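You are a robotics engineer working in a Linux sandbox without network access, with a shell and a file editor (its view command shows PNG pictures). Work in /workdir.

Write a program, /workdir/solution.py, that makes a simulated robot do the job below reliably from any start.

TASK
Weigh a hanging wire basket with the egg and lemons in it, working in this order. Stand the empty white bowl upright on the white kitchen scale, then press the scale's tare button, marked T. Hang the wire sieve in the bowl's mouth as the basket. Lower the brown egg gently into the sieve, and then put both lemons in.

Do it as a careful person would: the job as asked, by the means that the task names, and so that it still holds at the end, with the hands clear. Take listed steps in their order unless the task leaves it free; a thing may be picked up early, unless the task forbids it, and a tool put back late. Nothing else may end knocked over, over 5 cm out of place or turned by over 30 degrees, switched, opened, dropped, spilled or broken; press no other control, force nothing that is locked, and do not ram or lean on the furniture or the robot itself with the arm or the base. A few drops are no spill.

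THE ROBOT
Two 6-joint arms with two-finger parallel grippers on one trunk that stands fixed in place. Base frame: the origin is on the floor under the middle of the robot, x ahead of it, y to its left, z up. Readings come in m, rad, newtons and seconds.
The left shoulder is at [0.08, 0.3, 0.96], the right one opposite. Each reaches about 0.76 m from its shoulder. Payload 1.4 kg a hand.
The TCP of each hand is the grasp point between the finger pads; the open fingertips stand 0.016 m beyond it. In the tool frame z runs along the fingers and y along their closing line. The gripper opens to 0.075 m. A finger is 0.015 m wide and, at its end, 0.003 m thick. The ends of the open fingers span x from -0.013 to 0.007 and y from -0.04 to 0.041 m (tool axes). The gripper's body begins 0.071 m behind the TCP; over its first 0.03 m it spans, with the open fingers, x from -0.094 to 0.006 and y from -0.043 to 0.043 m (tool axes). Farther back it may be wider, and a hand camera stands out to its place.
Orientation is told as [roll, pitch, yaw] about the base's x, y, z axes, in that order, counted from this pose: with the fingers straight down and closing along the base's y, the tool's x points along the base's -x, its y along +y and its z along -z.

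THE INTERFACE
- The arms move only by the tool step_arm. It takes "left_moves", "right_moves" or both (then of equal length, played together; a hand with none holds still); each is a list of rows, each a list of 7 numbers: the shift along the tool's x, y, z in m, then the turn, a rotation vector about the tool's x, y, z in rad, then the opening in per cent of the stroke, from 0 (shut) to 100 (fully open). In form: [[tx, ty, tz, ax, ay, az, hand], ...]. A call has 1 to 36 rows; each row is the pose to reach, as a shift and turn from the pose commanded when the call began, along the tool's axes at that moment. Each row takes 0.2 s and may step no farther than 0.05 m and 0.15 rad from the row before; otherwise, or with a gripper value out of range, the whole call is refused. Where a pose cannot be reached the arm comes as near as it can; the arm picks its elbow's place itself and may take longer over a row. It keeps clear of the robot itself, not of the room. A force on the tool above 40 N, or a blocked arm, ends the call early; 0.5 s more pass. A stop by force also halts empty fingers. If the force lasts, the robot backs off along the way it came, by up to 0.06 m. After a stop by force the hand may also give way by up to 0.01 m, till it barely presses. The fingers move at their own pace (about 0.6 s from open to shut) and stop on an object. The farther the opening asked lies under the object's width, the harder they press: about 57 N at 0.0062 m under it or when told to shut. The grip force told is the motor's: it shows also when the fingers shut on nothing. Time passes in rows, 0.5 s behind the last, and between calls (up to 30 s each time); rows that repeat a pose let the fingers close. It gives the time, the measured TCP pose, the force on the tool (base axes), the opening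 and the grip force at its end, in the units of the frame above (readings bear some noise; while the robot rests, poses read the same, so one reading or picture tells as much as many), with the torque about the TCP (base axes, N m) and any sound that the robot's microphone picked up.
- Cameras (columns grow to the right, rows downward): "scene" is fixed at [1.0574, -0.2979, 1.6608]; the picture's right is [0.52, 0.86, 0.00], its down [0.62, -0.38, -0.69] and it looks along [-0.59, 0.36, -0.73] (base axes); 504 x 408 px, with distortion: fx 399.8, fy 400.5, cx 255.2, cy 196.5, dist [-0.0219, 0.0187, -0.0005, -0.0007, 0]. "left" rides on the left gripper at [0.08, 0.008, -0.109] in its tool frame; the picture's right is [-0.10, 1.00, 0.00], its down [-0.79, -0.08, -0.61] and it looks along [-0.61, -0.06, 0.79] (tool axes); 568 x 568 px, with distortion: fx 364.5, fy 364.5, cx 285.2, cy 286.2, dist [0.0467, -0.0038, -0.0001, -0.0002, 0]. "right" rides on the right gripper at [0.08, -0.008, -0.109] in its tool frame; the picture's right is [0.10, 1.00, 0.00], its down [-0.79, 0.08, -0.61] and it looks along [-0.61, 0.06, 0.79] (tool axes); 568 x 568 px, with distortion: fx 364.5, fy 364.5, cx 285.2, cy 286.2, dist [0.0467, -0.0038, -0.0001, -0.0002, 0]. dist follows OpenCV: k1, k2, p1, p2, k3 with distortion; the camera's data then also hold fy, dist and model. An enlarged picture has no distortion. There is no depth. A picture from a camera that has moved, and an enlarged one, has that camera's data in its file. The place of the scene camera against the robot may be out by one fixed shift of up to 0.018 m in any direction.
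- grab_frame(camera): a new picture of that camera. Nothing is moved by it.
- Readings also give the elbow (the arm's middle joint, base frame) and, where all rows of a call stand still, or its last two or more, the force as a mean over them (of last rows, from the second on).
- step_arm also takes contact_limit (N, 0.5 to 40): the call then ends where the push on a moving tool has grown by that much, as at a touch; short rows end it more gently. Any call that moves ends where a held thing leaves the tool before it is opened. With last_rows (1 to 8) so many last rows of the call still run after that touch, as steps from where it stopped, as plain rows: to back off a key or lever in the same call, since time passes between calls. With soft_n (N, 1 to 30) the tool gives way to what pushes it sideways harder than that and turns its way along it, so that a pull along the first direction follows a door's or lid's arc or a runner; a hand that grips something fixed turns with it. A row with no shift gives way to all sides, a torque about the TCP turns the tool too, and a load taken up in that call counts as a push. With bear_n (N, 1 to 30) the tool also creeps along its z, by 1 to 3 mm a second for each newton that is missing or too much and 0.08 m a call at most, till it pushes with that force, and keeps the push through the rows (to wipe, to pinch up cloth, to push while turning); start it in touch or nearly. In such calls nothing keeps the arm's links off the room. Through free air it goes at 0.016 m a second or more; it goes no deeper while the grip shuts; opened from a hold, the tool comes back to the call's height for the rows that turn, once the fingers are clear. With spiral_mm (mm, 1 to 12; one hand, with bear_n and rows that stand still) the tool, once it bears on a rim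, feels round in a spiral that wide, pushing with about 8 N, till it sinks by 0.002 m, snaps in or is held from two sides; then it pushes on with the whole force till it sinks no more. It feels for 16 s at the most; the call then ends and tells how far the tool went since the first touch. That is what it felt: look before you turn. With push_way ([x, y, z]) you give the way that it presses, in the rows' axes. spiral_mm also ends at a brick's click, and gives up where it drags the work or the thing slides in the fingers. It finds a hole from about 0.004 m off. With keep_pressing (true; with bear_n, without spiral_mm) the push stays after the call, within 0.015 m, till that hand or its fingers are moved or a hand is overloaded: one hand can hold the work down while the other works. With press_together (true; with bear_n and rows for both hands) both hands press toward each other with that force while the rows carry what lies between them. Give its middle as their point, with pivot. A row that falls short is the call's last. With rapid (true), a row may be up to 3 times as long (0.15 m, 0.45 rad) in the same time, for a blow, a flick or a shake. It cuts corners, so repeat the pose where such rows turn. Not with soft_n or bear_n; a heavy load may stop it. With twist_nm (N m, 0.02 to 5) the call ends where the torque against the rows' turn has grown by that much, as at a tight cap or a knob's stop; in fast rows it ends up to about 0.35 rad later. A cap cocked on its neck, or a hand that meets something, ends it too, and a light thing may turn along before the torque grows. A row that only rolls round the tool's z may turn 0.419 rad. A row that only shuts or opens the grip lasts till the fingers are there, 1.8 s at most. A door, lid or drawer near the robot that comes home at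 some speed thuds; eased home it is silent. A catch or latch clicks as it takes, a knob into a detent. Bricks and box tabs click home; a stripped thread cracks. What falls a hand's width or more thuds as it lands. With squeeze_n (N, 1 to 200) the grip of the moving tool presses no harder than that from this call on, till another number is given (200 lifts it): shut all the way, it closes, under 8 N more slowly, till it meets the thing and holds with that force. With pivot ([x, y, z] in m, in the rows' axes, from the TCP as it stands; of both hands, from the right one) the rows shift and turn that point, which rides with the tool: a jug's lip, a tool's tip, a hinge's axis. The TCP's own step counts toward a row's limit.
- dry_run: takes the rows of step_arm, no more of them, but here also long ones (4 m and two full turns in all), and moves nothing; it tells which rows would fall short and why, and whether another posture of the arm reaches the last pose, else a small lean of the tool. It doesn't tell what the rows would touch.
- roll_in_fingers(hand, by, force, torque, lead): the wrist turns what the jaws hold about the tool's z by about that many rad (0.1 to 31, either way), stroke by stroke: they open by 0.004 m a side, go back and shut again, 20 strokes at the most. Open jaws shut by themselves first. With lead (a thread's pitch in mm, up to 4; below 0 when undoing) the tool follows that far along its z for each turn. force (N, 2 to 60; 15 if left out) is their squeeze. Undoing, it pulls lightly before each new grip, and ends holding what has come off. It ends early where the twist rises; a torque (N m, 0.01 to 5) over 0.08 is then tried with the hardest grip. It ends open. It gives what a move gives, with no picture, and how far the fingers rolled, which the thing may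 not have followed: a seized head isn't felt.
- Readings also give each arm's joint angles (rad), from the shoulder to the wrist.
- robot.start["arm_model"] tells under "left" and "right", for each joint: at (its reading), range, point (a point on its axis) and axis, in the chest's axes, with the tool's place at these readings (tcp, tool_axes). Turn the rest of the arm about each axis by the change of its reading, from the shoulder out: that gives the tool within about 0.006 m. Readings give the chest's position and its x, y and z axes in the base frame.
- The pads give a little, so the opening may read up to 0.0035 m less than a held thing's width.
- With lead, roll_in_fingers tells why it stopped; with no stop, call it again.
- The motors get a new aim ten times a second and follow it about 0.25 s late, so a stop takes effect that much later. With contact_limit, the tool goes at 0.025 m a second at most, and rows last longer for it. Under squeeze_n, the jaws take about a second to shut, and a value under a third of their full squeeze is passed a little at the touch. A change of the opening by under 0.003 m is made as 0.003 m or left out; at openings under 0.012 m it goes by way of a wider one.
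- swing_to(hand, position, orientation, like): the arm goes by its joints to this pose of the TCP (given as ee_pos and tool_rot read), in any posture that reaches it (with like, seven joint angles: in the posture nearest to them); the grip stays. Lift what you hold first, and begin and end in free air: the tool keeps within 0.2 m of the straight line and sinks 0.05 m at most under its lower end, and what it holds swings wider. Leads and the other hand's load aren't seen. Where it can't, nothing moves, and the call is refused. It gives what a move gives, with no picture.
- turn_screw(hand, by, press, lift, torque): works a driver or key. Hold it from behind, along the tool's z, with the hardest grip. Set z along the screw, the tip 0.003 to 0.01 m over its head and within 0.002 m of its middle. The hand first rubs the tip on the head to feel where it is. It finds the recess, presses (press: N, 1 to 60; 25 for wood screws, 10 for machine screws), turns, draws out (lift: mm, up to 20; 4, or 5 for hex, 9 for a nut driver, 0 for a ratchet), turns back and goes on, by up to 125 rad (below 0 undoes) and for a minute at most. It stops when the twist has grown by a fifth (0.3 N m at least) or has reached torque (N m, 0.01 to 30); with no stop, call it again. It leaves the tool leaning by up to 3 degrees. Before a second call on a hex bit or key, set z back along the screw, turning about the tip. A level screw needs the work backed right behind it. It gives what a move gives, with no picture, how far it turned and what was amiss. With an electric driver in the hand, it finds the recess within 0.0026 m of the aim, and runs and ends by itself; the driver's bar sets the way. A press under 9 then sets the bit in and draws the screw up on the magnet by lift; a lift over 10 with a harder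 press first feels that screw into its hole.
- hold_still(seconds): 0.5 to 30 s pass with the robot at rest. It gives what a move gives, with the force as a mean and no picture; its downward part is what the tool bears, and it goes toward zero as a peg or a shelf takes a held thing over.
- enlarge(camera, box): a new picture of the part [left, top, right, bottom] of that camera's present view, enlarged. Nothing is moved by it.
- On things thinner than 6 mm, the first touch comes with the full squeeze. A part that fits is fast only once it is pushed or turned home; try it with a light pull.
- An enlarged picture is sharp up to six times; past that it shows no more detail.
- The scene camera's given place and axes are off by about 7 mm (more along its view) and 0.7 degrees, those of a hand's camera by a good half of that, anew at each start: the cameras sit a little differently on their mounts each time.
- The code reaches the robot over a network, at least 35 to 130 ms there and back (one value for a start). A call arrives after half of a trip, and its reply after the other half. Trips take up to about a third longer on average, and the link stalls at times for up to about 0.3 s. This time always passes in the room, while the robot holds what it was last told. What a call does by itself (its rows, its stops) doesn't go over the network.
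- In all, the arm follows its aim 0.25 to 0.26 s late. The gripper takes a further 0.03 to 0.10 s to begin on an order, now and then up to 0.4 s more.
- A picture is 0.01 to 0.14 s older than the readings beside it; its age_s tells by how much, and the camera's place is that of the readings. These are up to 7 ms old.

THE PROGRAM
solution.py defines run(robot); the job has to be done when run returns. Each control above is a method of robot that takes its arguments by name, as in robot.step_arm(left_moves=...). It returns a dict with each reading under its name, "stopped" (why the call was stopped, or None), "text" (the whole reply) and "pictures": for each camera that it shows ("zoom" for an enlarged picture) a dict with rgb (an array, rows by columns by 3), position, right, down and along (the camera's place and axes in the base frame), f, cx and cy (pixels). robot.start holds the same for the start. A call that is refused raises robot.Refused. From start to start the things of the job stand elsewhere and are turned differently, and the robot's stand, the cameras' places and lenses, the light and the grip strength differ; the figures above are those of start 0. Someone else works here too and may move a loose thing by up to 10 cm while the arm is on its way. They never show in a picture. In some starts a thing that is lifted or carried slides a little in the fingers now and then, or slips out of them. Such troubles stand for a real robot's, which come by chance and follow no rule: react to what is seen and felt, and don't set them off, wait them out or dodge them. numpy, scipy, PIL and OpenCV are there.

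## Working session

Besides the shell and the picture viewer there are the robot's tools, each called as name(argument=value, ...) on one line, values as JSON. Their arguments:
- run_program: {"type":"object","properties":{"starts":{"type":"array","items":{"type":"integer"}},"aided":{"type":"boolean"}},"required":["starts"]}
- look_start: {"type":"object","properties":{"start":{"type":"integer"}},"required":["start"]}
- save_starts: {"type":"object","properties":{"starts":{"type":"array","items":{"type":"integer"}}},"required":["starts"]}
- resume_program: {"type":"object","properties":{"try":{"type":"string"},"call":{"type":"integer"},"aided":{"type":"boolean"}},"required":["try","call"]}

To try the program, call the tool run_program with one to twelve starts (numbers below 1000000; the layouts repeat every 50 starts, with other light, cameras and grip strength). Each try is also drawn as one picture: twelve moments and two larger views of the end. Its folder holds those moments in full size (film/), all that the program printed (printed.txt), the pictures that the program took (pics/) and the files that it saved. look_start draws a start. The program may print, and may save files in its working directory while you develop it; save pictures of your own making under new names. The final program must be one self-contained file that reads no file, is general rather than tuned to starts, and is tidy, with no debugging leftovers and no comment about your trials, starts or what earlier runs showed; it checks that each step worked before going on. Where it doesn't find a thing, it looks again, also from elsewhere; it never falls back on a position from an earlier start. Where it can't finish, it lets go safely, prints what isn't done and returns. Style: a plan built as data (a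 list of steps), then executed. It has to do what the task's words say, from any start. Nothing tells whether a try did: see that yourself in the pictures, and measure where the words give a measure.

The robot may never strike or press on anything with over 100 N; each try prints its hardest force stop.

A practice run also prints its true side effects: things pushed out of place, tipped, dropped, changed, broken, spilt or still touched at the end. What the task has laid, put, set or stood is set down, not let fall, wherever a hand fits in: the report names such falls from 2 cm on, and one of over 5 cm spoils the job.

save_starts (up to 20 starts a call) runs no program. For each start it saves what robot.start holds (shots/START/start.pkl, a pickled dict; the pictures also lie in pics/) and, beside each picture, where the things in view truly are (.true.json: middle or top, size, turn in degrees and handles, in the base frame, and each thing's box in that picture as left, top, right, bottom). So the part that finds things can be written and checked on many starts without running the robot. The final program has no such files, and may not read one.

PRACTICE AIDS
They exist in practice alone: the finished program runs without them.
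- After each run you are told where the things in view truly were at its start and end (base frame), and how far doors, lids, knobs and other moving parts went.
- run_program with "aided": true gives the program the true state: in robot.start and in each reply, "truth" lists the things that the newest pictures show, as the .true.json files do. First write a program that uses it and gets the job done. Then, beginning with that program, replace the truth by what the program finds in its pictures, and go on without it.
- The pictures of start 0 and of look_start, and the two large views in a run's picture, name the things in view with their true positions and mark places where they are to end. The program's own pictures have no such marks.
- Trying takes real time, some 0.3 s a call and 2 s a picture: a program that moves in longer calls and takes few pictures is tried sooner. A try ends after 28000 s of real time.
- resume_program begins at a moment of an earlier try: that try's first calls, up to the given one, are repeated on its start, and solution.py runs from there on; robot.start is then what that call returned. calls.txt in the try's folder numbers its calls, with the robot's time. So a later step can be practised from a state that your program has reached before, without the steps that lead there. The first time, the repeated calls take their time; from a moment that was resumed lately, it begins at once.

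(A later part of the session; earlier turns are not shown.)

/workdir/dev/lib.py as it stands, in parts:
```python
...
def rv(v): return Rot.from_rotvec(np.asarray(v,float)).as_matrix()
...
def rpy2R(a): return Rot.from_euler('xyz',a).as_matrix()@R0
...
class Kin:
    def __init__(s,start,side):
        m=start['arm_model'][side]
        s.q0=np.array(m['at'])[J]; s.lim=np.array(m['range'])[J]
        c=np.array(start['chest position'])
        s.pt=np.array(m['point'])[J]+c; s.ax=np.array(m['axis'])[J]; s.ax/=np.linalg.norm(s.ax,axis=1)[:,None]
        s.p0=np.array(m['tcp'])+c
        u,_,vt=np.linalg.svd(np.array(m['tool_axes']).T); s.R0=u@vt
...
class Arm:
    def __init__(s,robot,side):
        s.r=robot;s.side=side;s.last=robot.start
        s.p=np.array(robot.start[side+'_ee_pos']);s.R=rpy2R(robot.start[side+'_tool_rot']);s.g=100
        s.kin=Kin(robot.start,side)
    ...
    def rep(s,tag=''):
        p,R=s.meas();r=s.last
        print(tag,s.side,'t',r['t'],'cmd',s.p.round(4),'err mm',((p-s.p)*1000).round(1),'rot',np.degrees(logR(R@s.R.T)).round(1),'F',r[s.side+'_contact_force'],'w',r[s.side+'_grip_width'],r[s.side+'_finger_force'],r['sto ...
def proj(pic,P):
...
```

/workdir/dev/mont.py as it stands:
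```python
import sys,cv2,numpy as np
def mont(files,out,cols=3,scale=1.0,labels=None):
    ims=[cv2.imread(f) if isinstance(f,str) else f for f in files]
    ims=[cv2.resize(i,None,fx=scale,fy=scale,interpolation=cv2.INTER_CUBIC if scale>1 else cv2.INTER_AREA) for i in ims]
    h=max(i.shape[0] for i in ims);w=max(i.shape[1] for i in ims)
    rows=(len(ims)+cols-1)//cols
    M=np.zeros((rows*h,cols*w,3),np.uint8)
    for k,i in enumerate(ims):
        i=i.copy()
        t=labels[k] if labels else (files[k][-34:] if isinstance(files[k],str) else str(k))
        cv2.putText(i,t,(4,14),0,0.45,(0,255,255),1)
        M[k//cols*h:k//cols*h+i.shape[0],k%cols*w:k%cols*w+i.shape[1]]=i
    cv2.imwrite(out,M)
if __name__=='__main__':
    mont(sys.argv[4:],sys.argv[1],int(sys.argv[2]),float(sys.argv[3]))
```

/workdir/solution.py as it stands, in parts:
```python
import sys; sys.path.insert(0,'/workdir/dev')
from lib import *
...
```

run_program(starts=[0,3,13], aided=true)

```text
start 0: the program ran to its end; ended at 101 s after 75 calls; force stops 0; side effects: none; picture: runs/004_start0/film.png
truly, at the start (base frame, m): cereal bowl middle [0.58, 0.21, 0.934], turned -180.0 degrees; kitchen scale pan top [0.578, 0.01, 0.918], turned -90.0 degrees; kitchen scale tare button middle [0.474, -0.045, 0.919], slid to -0.0 (shut 0.0, open 0.002); sieve middle [0.6, -0.19, 0.946], turned -180.0 degrees; egg middle [0.42, -0.14, 0.92], turned -22.0 degrees; lemon middle [0.449, 0.17, 0.928]; lemon middle [0.506, 0.342, 0.929]; glass mixing bowl middle [0.5, -0.51, 0.959], turned -90.0 degrees; top baking unit drawer middle [0.584, -0.338, 0.771], slid to 0.0 (shut 0.0, open 0.475); second baking unit drawer middle [0.584, -0.338, 0.629], slid to 0.0 (shut 0.0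, open 0.475); kitchen scale middle [0.56, 0.01, 0.909], turned -90.0 degrees; biscuit dough middle [0.7, 0.35, 0.912]; right baking cupboard door middle [0.386, 0.184, 0.506], turned to 0.0 degrees (shut 0.0, open 108.0); whisk middle [0.689, -0.502, 0.922], turned 62.0 degrees
truly, at the end (base frame, m): cereal bowl middle [0.58, 0.21, 0.934], turned -180.0 degrees; kitchen scale pan top [0.578, 0.01, 0.918], turned -90.0 degrees; kitchen scale tare button middle [0.474, -0.045, 0.919], slid to -0.0 (shut 0.0, open 0.002); sieve middle [0.6, -0.19, 0.946], turned -180.0 degrees; egg middle [0.42, -0.14, 0.92], turned -22.0 degrees; lemon middle [0.449, 0.17, 0.928]; lemon middle [0.506, 0.342, 0.929]; glass mixing bowl middle [0.5, -0.51, 0.959], turned -90.0 degrees; whisk middle [0.689, -0.502, 0.922], turned 62.0 degrees
truly, parts that move: kitchen scale tare button slides from 0 (shut) to 2 (open) mm: -0 at the start, -0 to -0 on the way, -0 at the end; top baking unit drawer slides from 0 (shut) to 475 (open) mm: 0 at the start, 0 to 0 on the way, 0 at the end; second baking unit drawer slides from 0 (shut) to 475 (open) mm: 0 at the start, 0 to 0 on the way, 0 at the end; right baking cupboard door turns from 0 (shut) to 108 (open) degrees: 0 at the start, 0 to 0 on the way, 0 at the end
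 left t 11.7 cmd [0.4    0.102  1.0755] err mm [ 0.6  2.7 -0.4] rot [-0.1 -0.1  0.7] F [-3.2, 2.8, -3.5] w 0.075 0.1 None q [0.524, 0.04, 0.0, 1.503, 1.047, 1.328, -1.3]
 left t 14.0 cmd [0.4607 0.157  1.082 ] err mm [-2.6  1.1  0.1] rot [ 0.7 -0.2 -0. ] F [-1.2, -0.6, -0.3] w 0.075 0.1 None q [0.239, 0.11, 0.0, 1.452, 0.876, 1.145, -0.672]
 left t 16.4 cmd [0.3722 0.1742 1.1837] err mm [ 2.1 -1.3  1.2] rot [-0.7 -0.2  0.1] F [2.4, -0.5, 4.9] w 0.075 0.1 None q [0.576, -0.248, 0.0, 1.496, 1.052, 1.712, -1.248]
 right t 56.2 cmd [ 0.4813 -0.0784  1.0569] err mm [-1.8 -1.6  5.5] rot [ 0.2 -0.2  0.3] F [0.2, -0.6, 1.1] w 0.075 0.0 None q [0.384, 0.11, 0.0, 1.667, 0.557, 1.552, 1.484]
 right t 58.9 cmd [ 0.4477 -0.1791  1.0568] err mm [-0.9  0.   1.8] rot [-0.2 -0.1 -0.3] F [-5.3, 0.4, -3.1] w 0.075 0.0 None q [0.157, 0.248, 0.0, 1.302, 1.094, 1.274, 0.251]
 right t 62.5 cmd [ 0.3809 -0.1528  1.1299] err mm [ 1.6 -1.8  0.2] rot [-0.3  0.1 -0.7] F [2.9, -0.9, 2.2] w 0.075 0.0 None q [0.445, -0.297, 0.0, 1.745, 0.833, 1.375, -1.187]

start 3: the program ran to its end; ended at 92 s after 75 calls; force stops 0; side effects: none; picture: runs/004_start3/film.png
truly, at the start (base frame, m): cereal bowl middle [0.63, 0.21, 0.934], turned -180.0 degrees; kitchen scale pan top [0.628, 0.01, 0.918], turned -90.0 degrees; kitchen scale tare button middle [0.524, -0.045, 0.919], slid to -0.0 (shut 0.0, open 0.002); sieve middle [0.65, -0.19, 0.946], turned -180.0 degrees; egg middle [0.47, -0.14, 0.92], turned -22.0 degrees; lemon middle [0.437, 0.035, 0.928]; lemon middle [0.505, 0.245, 0.929]; glass mixing bowl middle [0.55, -0.51, 0.959], turned -90.0 degrees; top baking unit drawer middle [0.634, -0.338, 0.771], slid to 0.0 (shut 0.0, open 0.475); right baking cupboard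 door middle [0.436, 0.184, 0.506], turned to 0.0 degrees (shut 0.0, open 108.0); second baking unit drawer middle [0.634, -0.338, 0.629], slid to 0.0 (shut 0.0, open 0.475); kitchen scale middle [0.61, 0.01, 0.909], turned -90.0 degrees; biscuit dough middle [0.75, 0.35, 0.912]
truly, at the end (base frame, m): cereal bowl middle [0.63, 0.21, 0.934], turned -180.0 degrees; kitchen scale pan top [0.628, 0.01, 0.918], turned -90.0 degrees; kitchen scale tare button middle [0.524, -0.045, 0.919], slid to -0.0 (shut 0.0, open 0.002); sieve middle [0.65, -0.19, 0.946], turned -180.0 degrees; egg middle [0.47, -0.14, 0.92], turned -22.0 degrees; lemon middle [0.437, 0.035, 0.928]; lemon middle [0.505, 0.245, 0.929]; glass mixing bowl middle [0.55, -0.51, 0.959], turned -90.0 degrees
truly, parts that move: kitchen scale tare button slides from 0 (shut) to 2 (open) mm: -0 at the start, -0 to -0 on the way, -0 at the end; top baking unit drawer slides from 0 (shut) to 475 (open) mm: 0 at the start, 0 to 0 on the way, 0 at the end; right baking cupboard door turns from 0 (shut) to 108 (open) degrees: 0 at the start, 0 to 0 on the way, 0 at the end; second baking unit drawer slides from 0 (shut) to 475 (open) mm: 0 at the start, 0 to 0 on the way, 0 at the end
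 left t 10.6 cmd [0.4683 0.093  1.0388] err mm [-0.3  4.2  3.9] rot [ 0.4 -0.8  0.1] F [-0.4, 1.6, -0.1] w 0.075 0.1 None q [0.291, 0.337, 0.0, 1.312, 0.942, 1.299, 0.864]
 left t 12.4 cmd [0.3687 0.0546 1.1349] err mm [1.6 0.3 2.6] rot [-0.3  0.  -0.2] F [2.7, -0.6, 3.0] w 0.075 0.2 None q [0.51, -0.058, 0.0, 1.492, 0.895, 1.407, 0.953]
 left t 14.3 cmd [0.4509 0.0085 1.0572] err mm [-2.1  1.9  3.4] rot [-0.5  0.2  0.1] F [1.6, -1.4, 1.9] w 0.075 0.0 None q [0.639, 0.33, 0.0, 1.257, 0.826, 1.705, 0.55]
 right t 51.7 cmd [ 0.3905 -0.175   1.0873] err mm [ 0.2 -1.6  3.8] rot [-0.4 -0.8  0.1] F [0.0, -0.6, 0.6] w 0.075 0.1 None q [0.262, 0.072, 0.0, 1.349, 1.227, 1.497, 0.508]
 right t 53.6 cmd [ 0.3855 -0.1462  1.1524] err mm [ 0.3  1.6 -2.2] rot [-0.2  0.3  0.3] F [4.4, 0.2, 1.5] w 0.075 0.1 None q [0.124, -0.049, 0.0, 1.454, 1.042, 1.018, 0.785]
 right t 55.9 cmd [ 0.384  -0.128   1.1073] err mm [ 0.9 -0.2 -1. ] rot [ 0.1  0.7 -0.4] F [2.6, -0.2, 3.4] w 0.075 0.2 None q [0.237, -0.106, 0.0, 1.656, 0.801, 1.012, 0.073]

start 13: the program ran to its end; ended at 82 s after 75 calls; force stops 0; side effects: none; picture: runs/004_start13/film.png
truly, at the start (base frame, m): cereal bowl middle [0.53, 0.11, 0.934], turned -180.0 degrees; kitchen scale pan top [0.528, -0.09, 0.918], turned -90.0 degrees; kitchen scale tare button middle [0.424, -0.145, 0.919], slid to -0.0 (shut 0.0, open 0.002); sieve middle [0.55, -0.29, 0.946], turned -180.0 degrees; egg middle [0.37, -0.24, 0.92], turned -22.0 degrees; lemon middle [0.39, 0.166, 0.928]; lemon middle [0.389, 0.287, 0.929]; glass mixing bowl middle [0.45, -0.61, 0.959], turned -90.0 degrees; biscuit dough middle [0.65, 0.25, 0.912]; top baking unit drawer middle [0.534, -0.438, 0.771], slid to 0.0 (shut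 0.0, open 0.475); unbaked ring biscuit middle [0.645, 0.54, 0.906], turned -67.0 degrees; whisk middle [0.639, -0.602, 0.922], turned 62.0 degrees
truly, at the end (base frame, m): cereal bowl middle [0.53, 0.11, 0.934], turned -180.0 degrees; kitchen scale pan top [0.528, -0.09, 0.918], turned -90.0 degrees; kitchen scale tare button middle [0.424, -0.145, 0.919], slid to -0.0 (shut 0.0, open 0.002); sieve middle [0.55, -0.29, 0.946], turned -180.0 degrees; egg middle [0.37, -0.24, 0.92], turned -22.0 degrees; lemon middle [0.39, 0.166, 0.928]; lemon middle [0.389, 0.287, 0.929]; glass mixing bowl middle [0.45, -0.61, 0.959], turned -90.0 degrees; top baking unit drawer middle [0.534, -0.438, 0.771], slid to 0.0 (shut 0.0, open 0.475); unbaked ring biscuit middle [0.645, 0.54, 0.906], turned -67.0 degrees
truly, parts that move: kitchen scale tare button slides from 0 (shut) to 2 (open) mm: -0 at the start, -0 to -0 on the way, -0 at the end; top baking unit drawer slides from 0 (shut) to 475 (open) mm: 0 at the start, 0 to 0 on the way, 0 at the end
 left t 9.8 cmd [ 0.3816 -0.0108  1.1092] err mm [-0.8  0.6 -0.4] rot [-0.2 -0.2 -0.4] F [-3.2, 3.9, -3.2] w 0.0749 0.1 None q [0.742, 0.407, 0.0, 0.871, 1.395, 1.756, 1.408]
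 left t 12.1 cmd [0.4157 0.0318 1.0823] err mm [-1.2  0.2  1.4] rot [ 0.1 -0.   0.4] F [-3.6, 0.9, -2.0] w 0.0749 0.0 None q [0.503, 0.304, 0.0, 1.183, 1.03, 1.292, 0.447]
 left t 14.9 cmd [0.3833 0.1873 1.058 ] err mm [-0.6 -1.1 -1.7] rot [0.3 0.2 0.3] F [-1.2, -2.0, -2.1] w 0.0749 0.0 None q [0.278, -0.18, 0.0, 1.796, 0.897, 1.239, -0.929]
 right t 49.2 cmd [ 0.4215 -0.1588  1.0742] err mm [-0.4 -3.5  0.3] rot [-0.2 -0.2 -0.8] F [-3.4, -2.2, -3.9] w 0.0749 0.1 None q [0.405, 0.185, 0.0, 1.278, 1.257, 1.438, -1.068]
 right t 51.0 cmd [ 0.4558 -0.1644  1.1446] err mm [ 2.7 -1.1 -4. ] rot [ 0.2  1.  -0.3] F [2.7, 1.1, 4.0] w 0.0749 0.0 None q [0.515, 0.073, 0.0, 1.349, 1.026, 1.794, -1.443]
 right t 52.6 cmd [ 0.3803 -0.1557  1.0377] err mm [2.5 0.9 0. ] rot [0.2 0.  0.2] F [0.2, -1.3, -0.5] w 0.0749 0.0 None q [0.661, 0.044, 0.0, 1.655, 1.035, 1.887, -0.869]
```

```bash
cd /workdir; cat >> dev/lib.py <<'E'

def warp(pic,x0,x1,y0,y1,z,res):
    "top-down: rows = x increasing downward?, cols = y"
    xs=np.arange(x0,x1,res);ys=np.arange(y0,y1,res)
    X,Y=np.meshgrid(xs,ys,indexing='ij')
    uv=proj(pic,np.c_[X.ravel(),Y.ravel(),np.full(X.size,z)]).astype(np.float32)
    return cv2.remap(np.asarray(pic['rgb'],np.uint8),uv[:,0].reshape(X.shape),uv[:,1].reshape(X.shape),cv2.INTER_CUBIC)
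def bgr(a): return np.ascontiguousarray(np.asarray(a,np.uint8)[...,::-1])
def draw(im,uv,col=(0,0,255),r=1):
    for u,v in uv:
        if np.isfinite(u) and abs(u)<1e4 and abs(v)<1e4: cv2.circle(im,(int(round(u*16)),int(round(v*16))),int(r*16),col,-1,cv2.LINE_AA,4)
E
python3 - <<'E'
import sys; sys.path.insert(0,'dev')
from lib import *
from mont import mont
ims=[]
for s in (0,3):
    L=pickle.load(open(f'runs/004_start{s}/log.pkl','rb'))
    T={t['name']:t for t in L['start']['truth']}
    C=np.array(T['kitchen scale pan']['top'])-[0.018,0,0]
    if s==0: ims.append(bgr(warp(L['zooms'][1],C[0]-.14,C[0]+.14,C[1]-.14,C[1]+.14,0.918,0.0005)))
    for v in [L['views'][i] for i in ((0,17) if s==0 else (2,18,20))]:
        im=bgr(v['pic']['rgb'])
        t=np.linspace(-1,1,30)
        Q=np.r_[np.c_[t*.11,0*t+.085],np.c_[t*.11,0*t-.085],np.c_[0*t+.11,t*.085],np.c_[0*t-.11,t*.085],[[-.086,-.055]]]
        draw(im,proj(v['pic'],C+np.c_[Q,0*Q[:,0]]),r=1.5)
        ims.append(im)
mont(ims,'view/a.png',3,0.9)
E
```

```text
(no output)
```

View /workdir/view/a.png

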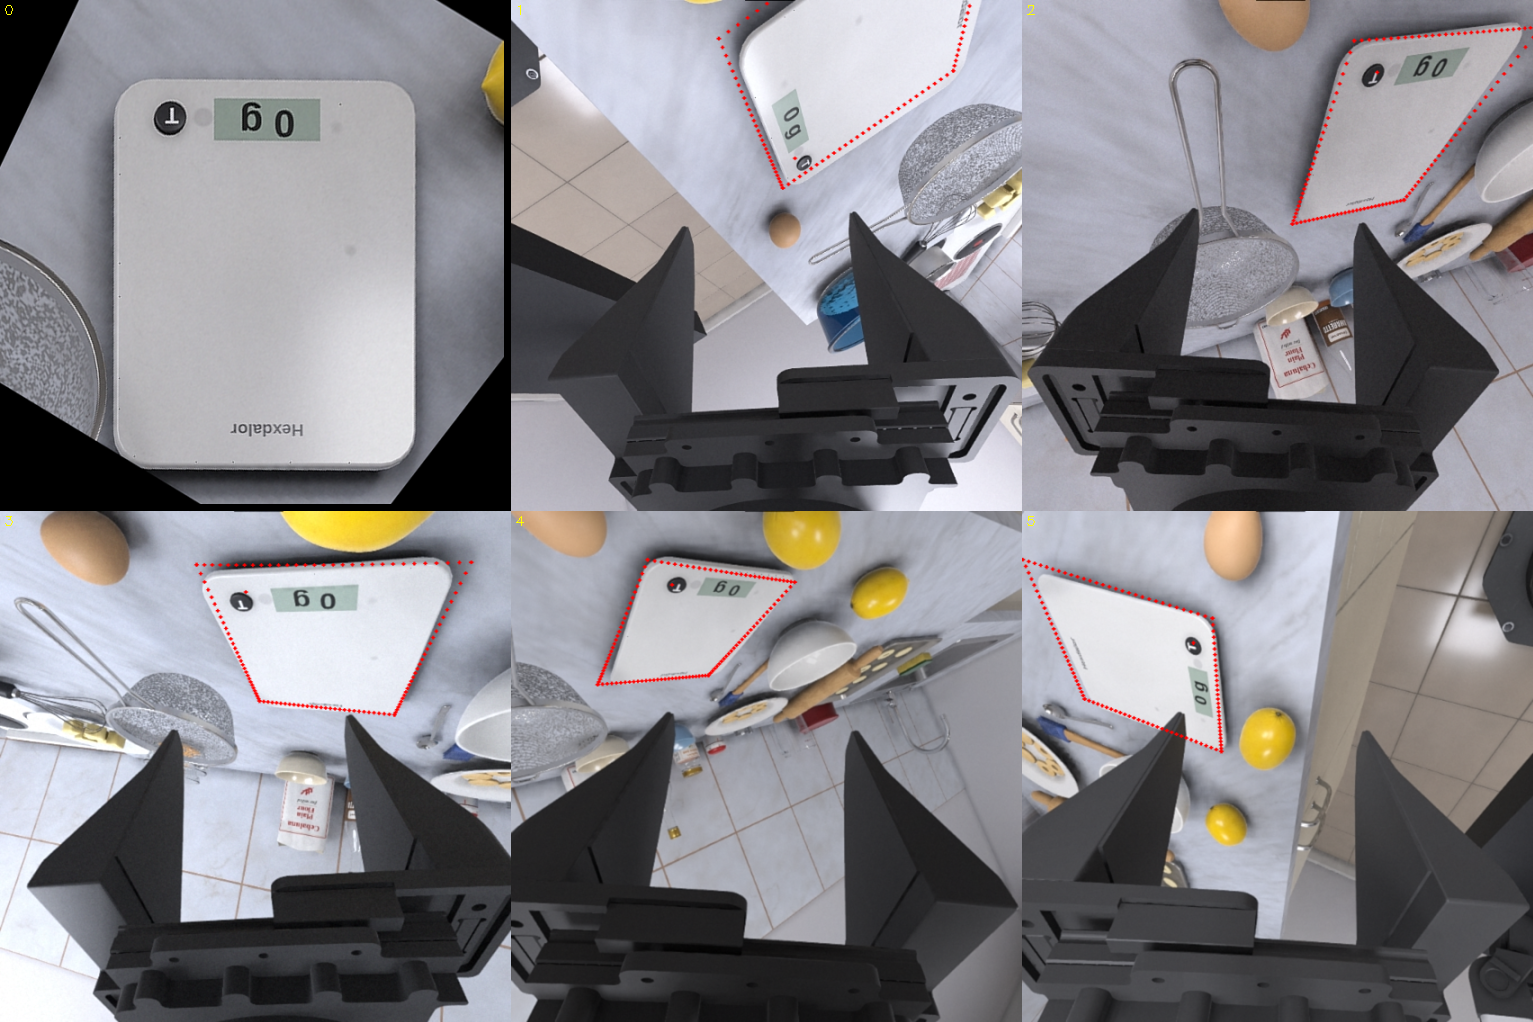

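```bash
cd /workdir; cat > dev/fit0.py <<'E'
import sys; sys.path.insert(0,'/workdir/dev')
from lib import *
from scipy.optimize import least_squares
from scipy.ndimage import map_coordinates,gaussian_filter1d
def rrect(a,b,r,n=1):
    P=[];N=[]
    for sx,sy in((1,1),(-1,1),(-1,-1),(1,-1)):
        for t in np.linspace(0.15,1.42,4):
            d=np.array([sx*np.cos(t),sy*np.sin(t)]);P.append(np.array([sx*(a-r),sy*(b-r)])+r*d);N.append(d)
    for s in(1,-1):
        for t in np.linspace(-1,1,16):
            P+=[[s*a,t*(b-r)],[t*(a-r),s*b]];N+=[[s,0],[0,s]]
    return np.array(P,float),np.array(N,float)
def scale_model(m):
    a,b,r,dx,dy,da,db,br,bz=m
    P,N=rrect(a,b,r);pol=[-1]*len(P);z=[0]*len(P)
    P2=[];N2=[]
    for s in(1,-1):
        for t in np.linspace(-.85,.85,10):P2.append([dx+s*da,dy+t*db]);N2.append([s,0])
        for t in np.linspace(-.7,.7,5):P2.append([dx+t*da,dy+s*db]);N2.append([0,s])
    pol+=[1]*len(P2);z+=[0]*len(P2)
    for t in np.linspace(0,2*np.pi,14,endpoint=False):
        d=np.array([np.cos(t),np.sin(t)]);P2.append(np.array([-.086,-.055])+br*d);N2.append(d);pol.append(1);z.append(bz)
    P=np.r_[P,P2];N=np.r_[N,N2]
    return np.c_[P,z],np.c_[N,0*N[:,0]],np.array(pol)
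M0=np.array([.109,.084,.018,-.086,0,.012,.03,.009,.001])
def moved(pic,x,about=None):
    R=rv(x[3:]);o=pic['position'] if about is None else about
    return {**pic,'position':o+R@(pic['position']-o)+x[:3],'right':R@pic['right'],'down':R@pic['down'],'along':R@pic['along']}
def edges(G,mask,uv,n,pol,rad):
    s=np.arange(-rad-3,rad+3.01,0.5);t=np.c_[-n[:,1],n[:,0]]
    pr=0
    for k in(-1.5,0,1.5):
        Q=uv[:,None]+s[None,:,None]*n[:,None]+k*t[:,None]
        pr=pr+map_coordinates(G,[Q[...,1],Q[...,0]],order=1,mode='nearest')/3
    d=gaussian_filter1d(pr,1.4,axis=1,order=1)*2*pol[:,None]
    bad=map_coordinates(mask,[Q[...,1],Q[...,0]],order=0,mode='constant',cval=1)>0
    d[bad]=0;d[:,:6]=0;d[:,-6:]=0
    w=np.minimum(d,0.12)+0.05*d
    i=np.argmax(w*np.exp(-0.5*(s/rad)**2),1).clip(1,len(s)-2);r=np.arange(len(uv))
    a,b,c=d[r,i-1],d[r,i],d[r,i+1]
    off=s[i]+0.5*np.clip(0.5*(a-c)/(a-2*b+c-1e-9),-1,1)
    return off,(b>0.012)&~bad[:,len(s)//2]
def handmask(pic):
    g=np.asarray(pic['rgb']).max(2);m=(cv2.GaussianBlur(g,(0,0),1)<105).astype(np.uint8)
    n,l=cv2.connectedComponents(cv2.morphologyEx(m,cv2.MORPH_OPEN,np.ones((3,3))))
    m=(l==l[545,284]).astype(np.uint8);m[:200]=0
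    return cv2.dilate(m,np.ones((9,9)))
def fitview(pic,C,m):
    G=np.log(np.asarray(pic['rgb'],float).mean(2)+8);mask=handmask(pic)
    P,N,pol=scale_model(m);P=P+C
    def geo(x):
        c=moved(pic,x);uv=proj(c,P);t=proj(c,P+1e-3*np.cross([0,0,1],N))-uv;t/=np.linalg.norm(t,axis=1)[:,None]
        n=np.c_[t[:,1],-t[:,0]];n*=np.sign(((proj(c,P+1e-3*N)-uv)*n).sum(1))[:,None]
        return uv,n
    x=np.zeros(6);uv,n=geo(x)
    Gs=cv2.GaussianBlur(G,(0,0),2);gx,gy=cv2.Sobel(Gs,-1,1,0)/8*(1-mask),cv2.Sobel(Gs,-1,0,1)/8*(1-mask)
    best=-1
    for du in range(-30,31,2):
        for dv in range(-30,31,2):
            q=np.round(uv+[du,dv]).astype(int);ok=(q>=0).all(1)&(q<568).all(1);q=q[ok]
            sc=np.clip((gx[q[:,1],q[:,0]]*n[ok,0]+gy[q[:,1],q[:,0]]*n[ok,1])*pol[ok],0,0.04).sum()
            if sc>best:best=sc;x[3:]=(du*pic['down']-dv*pic['right'])/pic['f']
    if np.abs(proj(moved(pic,x),P)-uv).max()>200: pass
    x[3:]*=-1 if np.dot(x[3:],np.cross(pic['along'],pic['right']))*0>1 else 1
    x[3:]=-x[3:] if np.cross(pic['along'],pic['right'])@pic['down']>0 else x[3:]
    for rad in(14,10,7,5,3,2):
        uv,n=geo(x);off,ok=edges(G,mask,uv,n,pol,rad);tgt=uv+off[:,None]*n
        f=lambda x:np.r_[((proj(moved(pic,x),P)-tgt)*n).sum(1)[ok],x[:3]/0.03,x[3:]/0.1]
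        x=least_squares(f,x,loss='cauchy',f_scale=max(rad/4,.5),x_scale=[.001]*3+[.003]*3).x
    res=f(x)[:-6]
    return x,tgt,n,ok,res
if __name__=='__main__':
    m=M0.copy();V=[]
    for d in sys.argv[1:]:
        L=pickle.load(open(d+'/log.pkl','rb'));T={t['name']:t for t in L['start']['truth']}
        for v in L['views']: v['C']=np.array(T['kitchen scale pan']['top'])-[0.018,0,0];v['run']=d;V.append(v)
    for it in range(3):
        for v in V: v['x'],v['tgt'],v['n'],v['ok'],v['res']=fitview(v['pic'],v['C'],m)
        # model update with poses eliminated
        H=np.zeros((9,9));g=np.zeros(9)
        for v in V:
            f=lambda z:((proj(moved(v['pic'],z[9:]),scale_model(z[:9])[0]+v['C'])-v['tgt'])*v['n']).sum(1)[v['ok']]
            z=np.r_[m,v['x']];r=f(z);Jm=np.array([(f(z+1e-5*e)-r)/1e-5 for e in np.eye(15)]).T
            w=1/np.sqrt(1+(r/.5)**2);Jm*=w[:,None];r=r*w
            Q,_=np.linalg.qr(Jm[:,9:]);A=Jm[:,:9]-Q@(Q.T@Jm[:,:9]);H+=A.T@A;g+=A.T@r
        m=m-np.linalg.solve(H+np.eye(9)*1e5,g);print(m.round(4))
    for v in V:
        p=np.array(v['r'][v['side']+'_ee_pos']);c=v['pic']['position'];R=rpy2R(v['r'][v['side']+'_tool_rot'])
        v['dtcp']=c+v['x'][:3]+rv(v['x'][3:])@(p-c)-p
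    for v in V[:32:2]+V[32:64:3]:
        R=rpy2R(v['r'][v['side']+'_tool_rot'])
        print(v['side'][0],(np.abs(v['res'])<1).sum(),'%.2f'%np.median(np.abs(v['res'])),'rot base',np.degrees(v['x'][3:]).round(1),'tool',np.degrees(R.T@v['x'][3:]).round(1),'dtcp',(v['dtcp']*1000).round(0),np.array(v['r'][v['side']+'_joint angles'])[J].round(1))
    pickle.dump((m,V),open('dev/V.pkl','wb'))
E
time python3 dev/fit0.py runs/004_start{0,3,13}
```

```text
[ 1.093e-01  8.450e-02  1.910e-02 -8.550e-02  1.000e-04  1.190e-02
  3.010e-02  9.000e-03  1.400e-03]
[ 0.1096  0.0849  0.0199 -0.0852  0.0003  0.0119  0.0302  0.009   0.0017]
[ 0.1098  0.0852  0.0204 -0.0851  0.0004  0.0119  0.0302  0.009   0.0019]
l 86 0.27 rot base [ 0.8  0.9 -0.5] tool [1.2 0.3 0.3] dtcp [-2.  6. -1.] [ 0.5  0.   1.5  1.   1.3 -1.3]
l 114 0.24 rot base [ 1.1  1.  -1. ] tool [ 1.4 -0.   1.1] dtcp [-5.  1. -2.] [ 0.6 -0.2  1.5  1.1  1.7 -1.2]
l 97 0.33 rot base [ 0.9  0.9 -1.2] tool [ 1.5 -0.1  1. ] dtcp [-4. -1. -3.] [ 0.3 -0.3  1.9  0.6  1.4 -1.2]
l 104 0.15 rot base [ 0.9  1.  -0.8] tool [1.2 0.8 0.6] dtcp [-6.  3. -2.] [ 0.4  0.3  1.4  0.8  1.4 -0.8]
l 54 0.12 rot base [ 0.2  2.1 -1.3] tool [-1.3  2.   0.7] dtcp [-5. -0.  3.] [ 0.4 -0.1  1.4  1.2  1.6  1.1]
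l 87 0.16 rot base [ 0.7  1.1 -0.8] tool [1.3 0.2 0.9] dtcp [-6.  0.  1.] [ 0.4  0.3  1.2  1.1  1.6 -1.2]
l 105 0.20 rot base [ 0.9  1.2 -1. ] tool [ 1.4 -0.6  1. ] dtcp [-4.  4.  0.] [ 0.6  0.1  1.2  1.1  1.7 -1.6]
l 41 0.10 rot base [-1.1  3.2 -3.1] tool [ 0.9  4.5 -0.5] dtcp [15.  6. -6.] [0.3 0.2 1.6 0.5 1.1 0.7]
r 69 0.11 rot base [ 1.1  1.3 -1.7] tool [ 0.8 -0.1  2.2] dtcp [-7. -2.  5.] [0.4 0.1 1.7 0.6 1.6 1.5]
r 100 0.30 rot base [ 0.5  0.2 -2.3] tool [0.9 1.1 1.8] dtcp [-7. -0. -6.] [ 0.4 -0.3  1.7  0.8  1.4 -1.2]
r 109 0.18 rot base [-0.6  0.6 -2.2] tool [1.  0.9 2. ] dtcp [-7. -2.  1.] [ 0.5  0.3  0.9  1.4  1.3 -0.4]
r 119 0.12 rot base [ 0.2  1.2 -2.1] tool [ 1.1 -0.   2.1] dtcp [-7. -1.  5.] [0.7 0.2 1.  1.3 1.6 1.1]
r 116 0.10 rot base [ 0.3  1.3 -2.3] tool [ 0.9 -0.   2.5] dtcp [-4. -2.  7.] [0.5 0.5 0.7 1.5 1.5 1.1]
r 77 0.16 rot base [ 0.1  1.7 -1.7] tool [0.6 0.7 2.2] dtcp [-0. -0.  1.] [ 0.3 -0.   1.7  0.8  1.1  0.1]
r 100 0.22 rot base [ 1.  -0.1 -1.5] tool [0.5 0.4 1.7] dtcp [-8. -5. -2.] [ 0.8  0.3  1.3  0.8  2.1 -0.6]
r 96 0.20 rot base [ 0.6 -0.1 -1.8] tool [0.8 0.3 1.8] dtcp [-8.  3. -2.] [ 0.4  0.1  1.3  1.   1.7 -0.6]
l 109 0.24 rot base [ 0.7 -0.2 -1.9] tool [-0.1  0.6  1.9] dtcp [-1.  3.  2.] [0.3 0.3 1.3 0.9 1.3 0.9]
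l 48 0.16 rot base [ 0.9 -1.3 -1.8] tool [0.3 0.4 2.4] dtcp [-0.  0. -7.] [0.1 0.2 1.5 0.7 1.1 1.3]
l 75 0.10 rot base [ 1.5  0.1 -1.7] tool [0.4 0.4 2.2] dtcp [-3. -8. -4.] [ 0.4  0.   1.5  0.9  1.6 -0.7]
l 123 0.11 rot base [ 2.   0.4 -2. ] tool [-1.   0.1  2.6] dtcp [-4.  2. -1.] [0.7 0.  1.3 1.1 1.8 1.9]
l 101 0.20 rot base [ 1.3  0.1 -2.2] tool [-0.3  1.2  2.3] dtcp [-4.  3.  2.] [0.5 0.  1.7 0.6 1.4 0.9]
l 98 0.09 rot base [ 2.   0.1 -2. ] tool [1.  0.1 2.6] dtcp [-4. -3. -3.] [ 0.5  0.3  1.1  0.9  1.6 -1.2]
r 81 0.11 rot base [ 0.1  1.4 -2.5] tool [ 1.5 -0.1  2.5] dtcp [12.  8. -0.] [ 0.2 -0.1  1.7  0.8  1.   0.1]
r 96 0.22 rot base [ 0.3  0.6 -2. ] tool [0.1 1.2 1.7] dtcp [-7.  9. -4.] [ 0.3  0.3  0.9  1.1  1.1 -1.7]
r 110 0.31 rot base [ 0.1 -0.6 -2.9] tool [1.8 1.  2.1] dtcp [-4. 12. -6.] [ 0.3  0.2  1.1  1.2  1.4 -1.1]
r 117 0.20 rot base [-0.1  0.5 -2.4] tool [ 1.3 -0.8  2. ] dtcp [ 6.  4. -1.] [0.3 0.1 1.2 1.1 1.3 0.5]
r 94 0.23 rot base [ 1.6 -0.8 -2. ] tool [1.4 0.9 2.2] dtcp [ -5.   4. -13.] [ 0.8 -0.1  1.6  0.9  1.8 -1.5]
real	0m23.101s
user	0m23.115s
sys	0m0.360s
```

```bash
cd /workdir; cat > dev/fit1.py <<'E'
from fit0 import *
m,V=pickle.load(open('/workdir/dev/V.pkl','rb'))
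np.set_printoptions(suppress=True,linewidth=160)
P0=scale_model(m)[0]
def design(v,K,mode):
    q=np.array(v['r'][v['side']+'_joint angles'])[J];p,R,P,A=K.fk(q,True);c=v['pic']['position']
    cols=[np.r_[np.cross(A[i],c-P[i]),A[i]] for i in range(6)];sig=[0.03]*6
    cols+=[np.r_[R[:,i],0,0,0] for i in range(3)]+[np.r_[0,0,0,R[:,i]] for i in range(3)];sig+=[.004]*3+[.007]*3
    com=p+R@[-0.03,0,-0.11]
    ms=[(0.7,com),(0.5,P[4]),(0.5,P[3]),(1.0,(P[3]+P[2])/2),(1.2,(P[1]+P[2])/2)]
    tau=[sum(mm*np.cross(x-P[i],[0,0,-9.8])@A[i] for mm,x in ms[:[5,5,4,3,1,1][i]]) for i in range(6)]
    if mode>=1:
        cols+=[cols[i]*tau[i] for i in range(1,6)];sig+=[.005,.005,.02,.02,.03]
    if mode>=2:
        cols+=[cols[i]*np.sign(v['dq'][i]) for i in range(6)];sig+=[.005]*6
    return np.array(cols).T,np.array(sig)
for run in sorted({v['run'] for v in V}):
    S=pickle.load(open(run+'/log.pkl','rb'))['start']
    for side in('left','right'):
        K=Kin(S,side);W=[v for v in V if v['run']==run and v['side']==side];qp=K.q0
        for v in W:
            q=np.array(v['r'][side+'_joint angles'])[J];v['dq']=q-qp;qp=q
            f=lambda x:((proj(moved(v['pic'],x),P0+v['C'])-v['tgt'])*v['n']).sum(1)[v['ok']]
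            r=f(v['x']);Jm=np.array([(f(v['x']+1e-5*e)-r)/1e-5 for e in np.eye(6)]).T/np.sqrt(1+(r/.5)**2)[:,None]
            v['cov']=np.linalg.inv(Jm.T@Jm/1.0**2)
        W=[v for v in W if (np.abs(v['res'])<1).sum()>85]
        for mode in(0,1,2):
            D=[design(v,K,mode) for v in W];sig=D[0][1];H=np.diag(sig**-2);g=0
            Wt=[np.linalg.inv(v['cov']+np.diag([.001]*3+[.003]*3)**2) for v in W]
            for (A,_),w,v in zip(D,Wt,W):H=H+A.T@w@A;g=g+A.T@w@v['x']
            th=np.linalg.solve(H,g);E=np.array([v['x']-A@th for (A,_),v in zip(D,W)])
            Et=np.array([e[:3]+np.cross(e[3:],np.array(v['r'][side+'_ee_pos'])-v['pic']['position']) for e,v in zip(E,W)])
            print(run[-7:],side,len(W),mode,'res tcp mm',(Et.std(0)*1e3).round(1),'deg',np.degrees(E[:,3:].std(0)).round(2),'jo',np.degrees(th[:6]).round(1),'cam',(th[6:9]*1e3).round(1),np.degrees(th[9:12]).round(1),np.degrees(th[12:]).round(1))
E
cd dev; python3 fit1.py 2>&1 | tail -20 || true; cd ..; python3 dev/fit1.py
```

```text
Traceback (most recent call last):
  File "/workdir/dev/fit1.py", line 18, in <module>
    S=pickle.load(open(run+'/log.pkl','rb'))['start']
                  ~~~~^^^^^^^^^^^^^^^^^^^^^
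FileNotFoundError: [Errno 2] No such file or directory: 'runs/004_start0/log.pkl'
_start0 left 13 0 res tcp mm [1.1 1.8 0.8] deg [0.09 0.14 0.2 ] jo [ 0.2 -0.6  0.2  1.6 -0.3 -0.6] cam [1.5 1.8 1. ] [-0.   0.1 -0. ] []
_start0 left 13 1 res tcp mm [1.1 1.8 0.8] deg [0.07 0.14 0.19] jo [ 0.2 -0.7 -0.1  1.7 -0.3 -0.6] cam [1.5 1.8 1.6] [ 0.   0.1 -0. ] [-0.   0.   0.   0.8 -0.8]
_start0 left 13 2 res tcp mm [0.9 1.5 0.7] deg [0.07 0.11 0.16] jo [ 0.3 -0.4 -0.4  1.5 -0.2 -0.6] cam [ 2.1  1.8 -0.2] [-0.   0.1 -0. ] [ 0.   0.1  0.1  0.6 -0.6 -0.2 -0.   0.1  0.1 -0.1  0. ]
_start0 right 14 0 res tcp mm [0.8 2.1 2.4] deg [0.26 0.29 0.3 ] jo [ 0.3 -0.6  0.7  0.1  0.6  2.1] cam [ 0.9  1.4 -5. ] [0.4 0.2 0.1] []
_start0 right 14 1 res tcp mm [0.8 2.1 2.4] deg [0.25 0.29 0.29] jo [ 0.3 -0.5  0.5 -0.   0.6  2.2] cam [ 0.8  1.3 -4.9] [0.4 0.2 0.1] [-0.   0.   0.2 -0.3 -2.5]
_start0 right 14 2 res tcp mm [0.8 2.  2.3] deg [0.26 0.27 0.24] jo [ 0.3 -0.5  0.8 -0.   0.6  2.2] cam [ 1.2  1.1 -6. ] [0.4 0.3 0.1] [ 0.  -0.   0.1 -0.  -2.2 -0.1 -0.1  0.  -0.  -0.  -0. ]
start13 left 11 0 res tcp mm [2.4 4.9 2.1] deg [0.52 0.36 0.28] jo [ 1.4 -0.4  1.6 -1.8  2.1  2.9] cam [-1.2 -3.5  4.6] [-0.1  0.1 -0.1] []
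start13 left 11 1 res tcp mm [2.4 5.  1.9] deg [0.52 0.35 0.3 ] jo [ 1.4 -1.3  1.4 -1.8  2.3  3. ] cam [-1.6 -3.1  5.2] [ 0.   0.1 -0.1] [ 0.1  0.1 -0.1 -0.3 -0.1]
start13 left 11 2 res tcp mm [2.1 4.8 1.9] deg [0.51 0.36 0.33] jo [ 1.5 -0.9  1.5 -2.   2.3  3. ] cam [-1.5 -3.   4. ] [-0.   0.2 -0.1] [ 0.   0.1 -0.2  0.4 -0.4 -0.2  0.  -0.1 -0.  -0.1 -0.1]
start13 right 11 0 res tcp mm [1.1 1.9 1.4] deg [0.24 0.29 0.15] jo [ 1.  -2.7  3.1 -3.4  0.9  2.5] cam [-1.3  0.3  2.8] [-0.1 -0.3  0.1] []
start13 right 11 1 res tcp mm [1.  1.8 1. ] deg [0.32 0.22 0.14] jo [ 1.1 -2.9  3.8 -3.   1.   2.5] cam [-1.3  0.2  1.9] [-0.3 -0.2  0.1] [ 0.  -0.1 -0.8  1.  -0. ]
start13 right 11 2 res tcp mm [1.  1.5 0.8] deg [0.34 0.22 0.08] jo [ 1.1 -3.1  3.2 -3.4  1.   2.6] cam [-2.  -0.3  2. ] [-0.2 -0.3  0.2] [ 0.1  0.1 -0.3  0.6 -0.7 -0.1 -0.1 -0.1  0.  -0.1 -0. ]
_start3 left 10 0 res tcp mm [1.7 1.4 1.5] deg [0.11 0.28 0.22] jo [-0.4  0.1 -0.1  1.  -0.9 -2.5] cam [-3.  -1.2 -1.7] [0.1 0.  0.1] []
_start3 left 10 1 res tcp mm [1.6 1.6 1.6] deg [0.14 0.23 0.2 ] jo [-0.3 -0.8 -0.5  0.4 -0.8 -2.5] cam [-3.4 -1.2 -0.4] [0.1 0.2 0.1] [ 0.1  0.1  0.7  1.1 -1.6]
_start3 left 10 2 res tcp mm [1.5 1.5 1.5] deg [0.18 0.2  0.14] jo [-0.2 -0.8 -0.1  0.4 -0.8 -2.5] cam [-3.6 -1.3 -0.5] [0.1 0.2 0.2] [ 0.1  0.   0.7  0.9 -1.8 -0.1 -0.  -0.  -0.1 -0.1  0. ]
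_start3 right 12 0 res tcp mm [2.4 1.5 1.8] deg [0.24 0.21 0.17] jo [ 0.4 -0.9  2.1 -1.6  1.2  2.3] cam [-8.5  5.2  3.9] [0.6 0.  0. ] []
_start3 right 12 1 res tcp mm [2.3 1.4 1.7] deg [0.24 0.21 0.17] jo [ 0.4 -1.2  1.5 -1.8  1.2  2.4] cam [-8.9  4.9  4. ] [0.6 0.  0. ] [ 0.   0.1  0.2 -0.9 -1.6]
_start3 right 12 2 res tcp mm [2.1 1.2 1.7] deg [0.24 0.22 0.16] jo [ 0.5 -1.3  1.6 -1.9  1.3  2.4] cam [-9.1  5.   3.1] [ 0.6 -0.   0. ] [ 0.   0.1  0.2 -0.5 -2.3 -0.2 -0.  -0.   0.  -0.1 -0. ]
```

```bash
cd /workdir; cat > dev/geo0.py <<'E'
from fit0 import *
from mont import mont
m,V=pickle.load(open('/workdir/dev/V.pkl','rb'))
V=[v for v in V if (np.abs(v['res'])<1).sum()>95]
for v in V: v['cam']=moved(v['pic'],v['x'])
def circ(c,r,z,n=60):
    t=np.linspace(0,2*np.pi,n,endpoint=False);return np.c_[c[0]+r*np.cos(t),c[1]+r*np.sin(t),0*t+z]
if __name__=='__main__':
    ims=[];lab=[]
    for k,v in enumerate(V):
        c=v['C']+[0.11,-0.2,0];P=np.r_[circ(c,0.085,0.965),[[c[0]-.243,c[1],.99]],[[c[0],c[1],.9]]]
        uv=proj(v['cam'],P);mask=handmask(v['pic'])
        ok=(uv>0).all(1)&(uv<567).all(1)
        if ok.mean()<0.95: continue
        q=uv[ok].astype(int)
        if mask[q[:,1],q[:,0]].mean()>0.12: continue
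        print(k,v['run'],v['cam']['position']-c)
        im=cv2.resize(bgr(v['pic']['rgb']),None,fx=2,fy=2,interpolation=cv2.INTER_CUBIC);draw(im,uv*2+.5,r=1.2)
        lo=np.maximum(uv.min(0)*2-30,0).astype(int);hi=(uv.max(0)*2+30).astype(int)
        ims.append(im[lo[1]:hi[1],lo[0]:hi[0]][:520,:600]);lab.append(str(k))
    mont(ims[:6],'view/a.png',3,1,lab)
E
python3 dev/geo0.py
```

```text
0 runs/004_start0 [-0.34778021  0.47166535  0.33464741]
1 runs/004_start0 [-0.29385     0.49162355  0.21594236]
5 runs/004_start0 [-0.28891471  0.44069831  0.19079201]
6 runs/004_start0 [-0.27479647  0.48671228  0.23277232]
19 runs/004_start0 [-0.33622062 -0.05800206  0.23358631]
22 runs/004_start3 [-0.46992629  0.31932287  0.23976422]
25 runs/004_start3 [-0.42561465  0.28905871  0.34047436]
28 runs/004_start3 [-0.26174559  0.39941983  0.28139946]
32 runs/004_start3 [-0.40188727 -0.04489513  0.26806862]
34 runs/004_start3 [-0.43039602  0.07552675  0.2872359 ]
38 runs/004_start13 [-0.24780132  0.40549267  0.22022875]
40 runs/004_start13 [-0.32191468  0.46359851  0.23673154]
41 runs/004_start13 [-0.19952143  0.44794358  0.22732765]
42 runs/004_start13 [-0.36335883  0.3020091   0.16182465]
44 runs/004_start13 [-0.27989133  0.55979768  0.30282522]
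```

View /workdir/view/a.png

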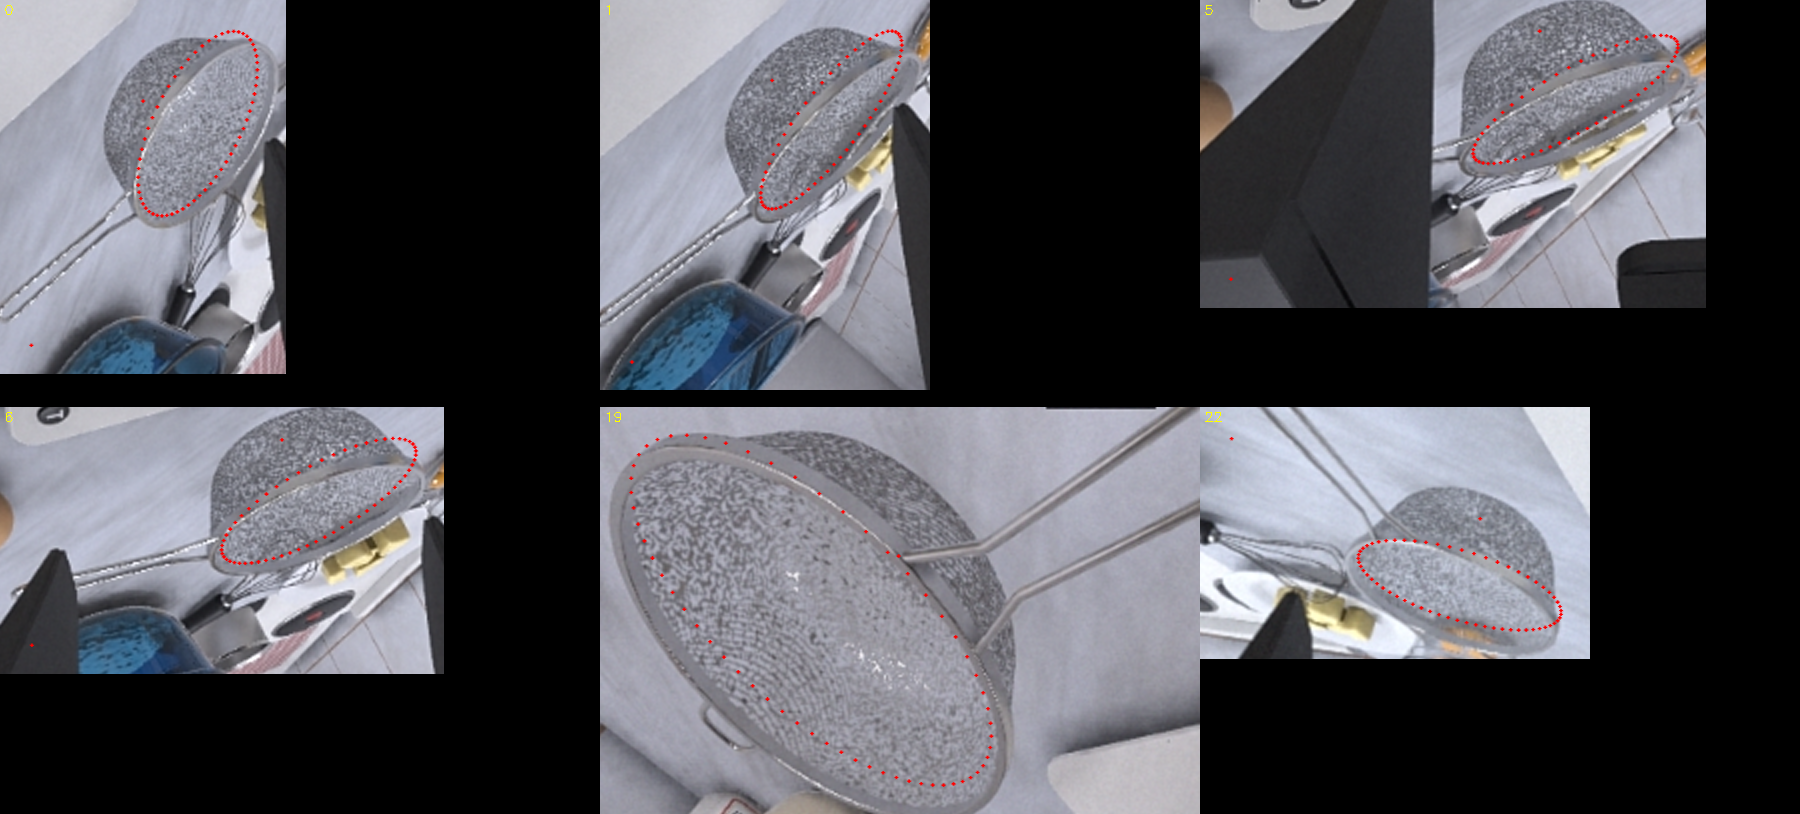

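```bash
cd /workdir; cat > dev/geo1.py <<'E'
from geo0 import *
# calibrate scene zooms by the scale, too
Z=[]
for run in('runs/004_start0','runs/004_start3','runs/004_start13'):
    L=pickle.load(open(run+'/log.pkl','rb'));T={t['name']:t for t in L['start']['truth']};C=np.array(T['kitchen scale pan']['top'])-[0.018,0,0]
    pic=dict(L['zooms'][1]);pic['rgb']=np.pad(pic['rgb'],((0,160),(0,64),(0,0)),constant_values=255)
    import fit0;hm=fit0.handmask;fit0.handmask=lambda p:np.zeros((568,568),np.uint8)
    x,tgt,n,ok,res=fitview(pic,C,m);fit0.handmask=hm
    Z.append(dict(C=C,cams=[moved(z,x) for z in L['zooms']],T=T))
    if __name__=='__main__':print(x.round(4),(abs(res)<1).sum())
def pw(cam,O,U,W,ur,wr,res):
    u=np.arange(*ur,res);w=np.arange(*wr,res);A,B=np.meshgrid(u,w)
    uv=proj(cam,O+A.reshape(-1,1)*U+B.reshape(-1,1)*W).astype(np.float32)
    return cv2.remap(np.asarray(cam['rgb'],np.uint8),uv[:,0].reshape(A.shape),uv[:,1].reshape(A.shape),cv2.INTER_CUBIC)
def grid(im,ur,wr,res,step=0.02):
    for u in np.arange(np.ceil(ur[0]/step)*step,ur[1],step):
        for w in np.arange(np.ceil(wr[0]/step)*step,wr[1],step):
            draw(im,[((u-ur[0])/res,(w-wr[0])/res)],(0,0,255) if abs(u)>1e-6 and abs(w)>1e-6 else (0,255,0),1.3)
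    return im
if __name__=='__main__':
    z,t=0.981,np.radians(6.3)
    U=np.array([np.cos(t),0,np.sin(t)]);ims=[]
    cams=[(zz['cams'][0],zz['C']) for zz in Z]+[(V[k]['cam'],V[k]['C']) for k in(19,32,41)]
    for cam,C in cams:
        O=np.array([C[0]+.11,C[1]-.2,z]);ur=(-.26,.12);wr=(-.1,.1)
        ims.append(grid(bgr(pw(cam,O,U,np.array([0,1,0]),ur,wr,.0005)),ur,wr,.0005))
    mont(ims,'view/a.png',2,1)
E
python3 dev/geo1.py
```

```text
[-0.0064 -0.0132  0.0122  0.0042 -0.0036  0.0037] 99
[-0.0053  0.0004  0.0049  0.0108 -0.0144  0.0003] 91
[-0.0122 -0.0119  0.0175 -0.0105 -0.0093 -0.0035] 87
```

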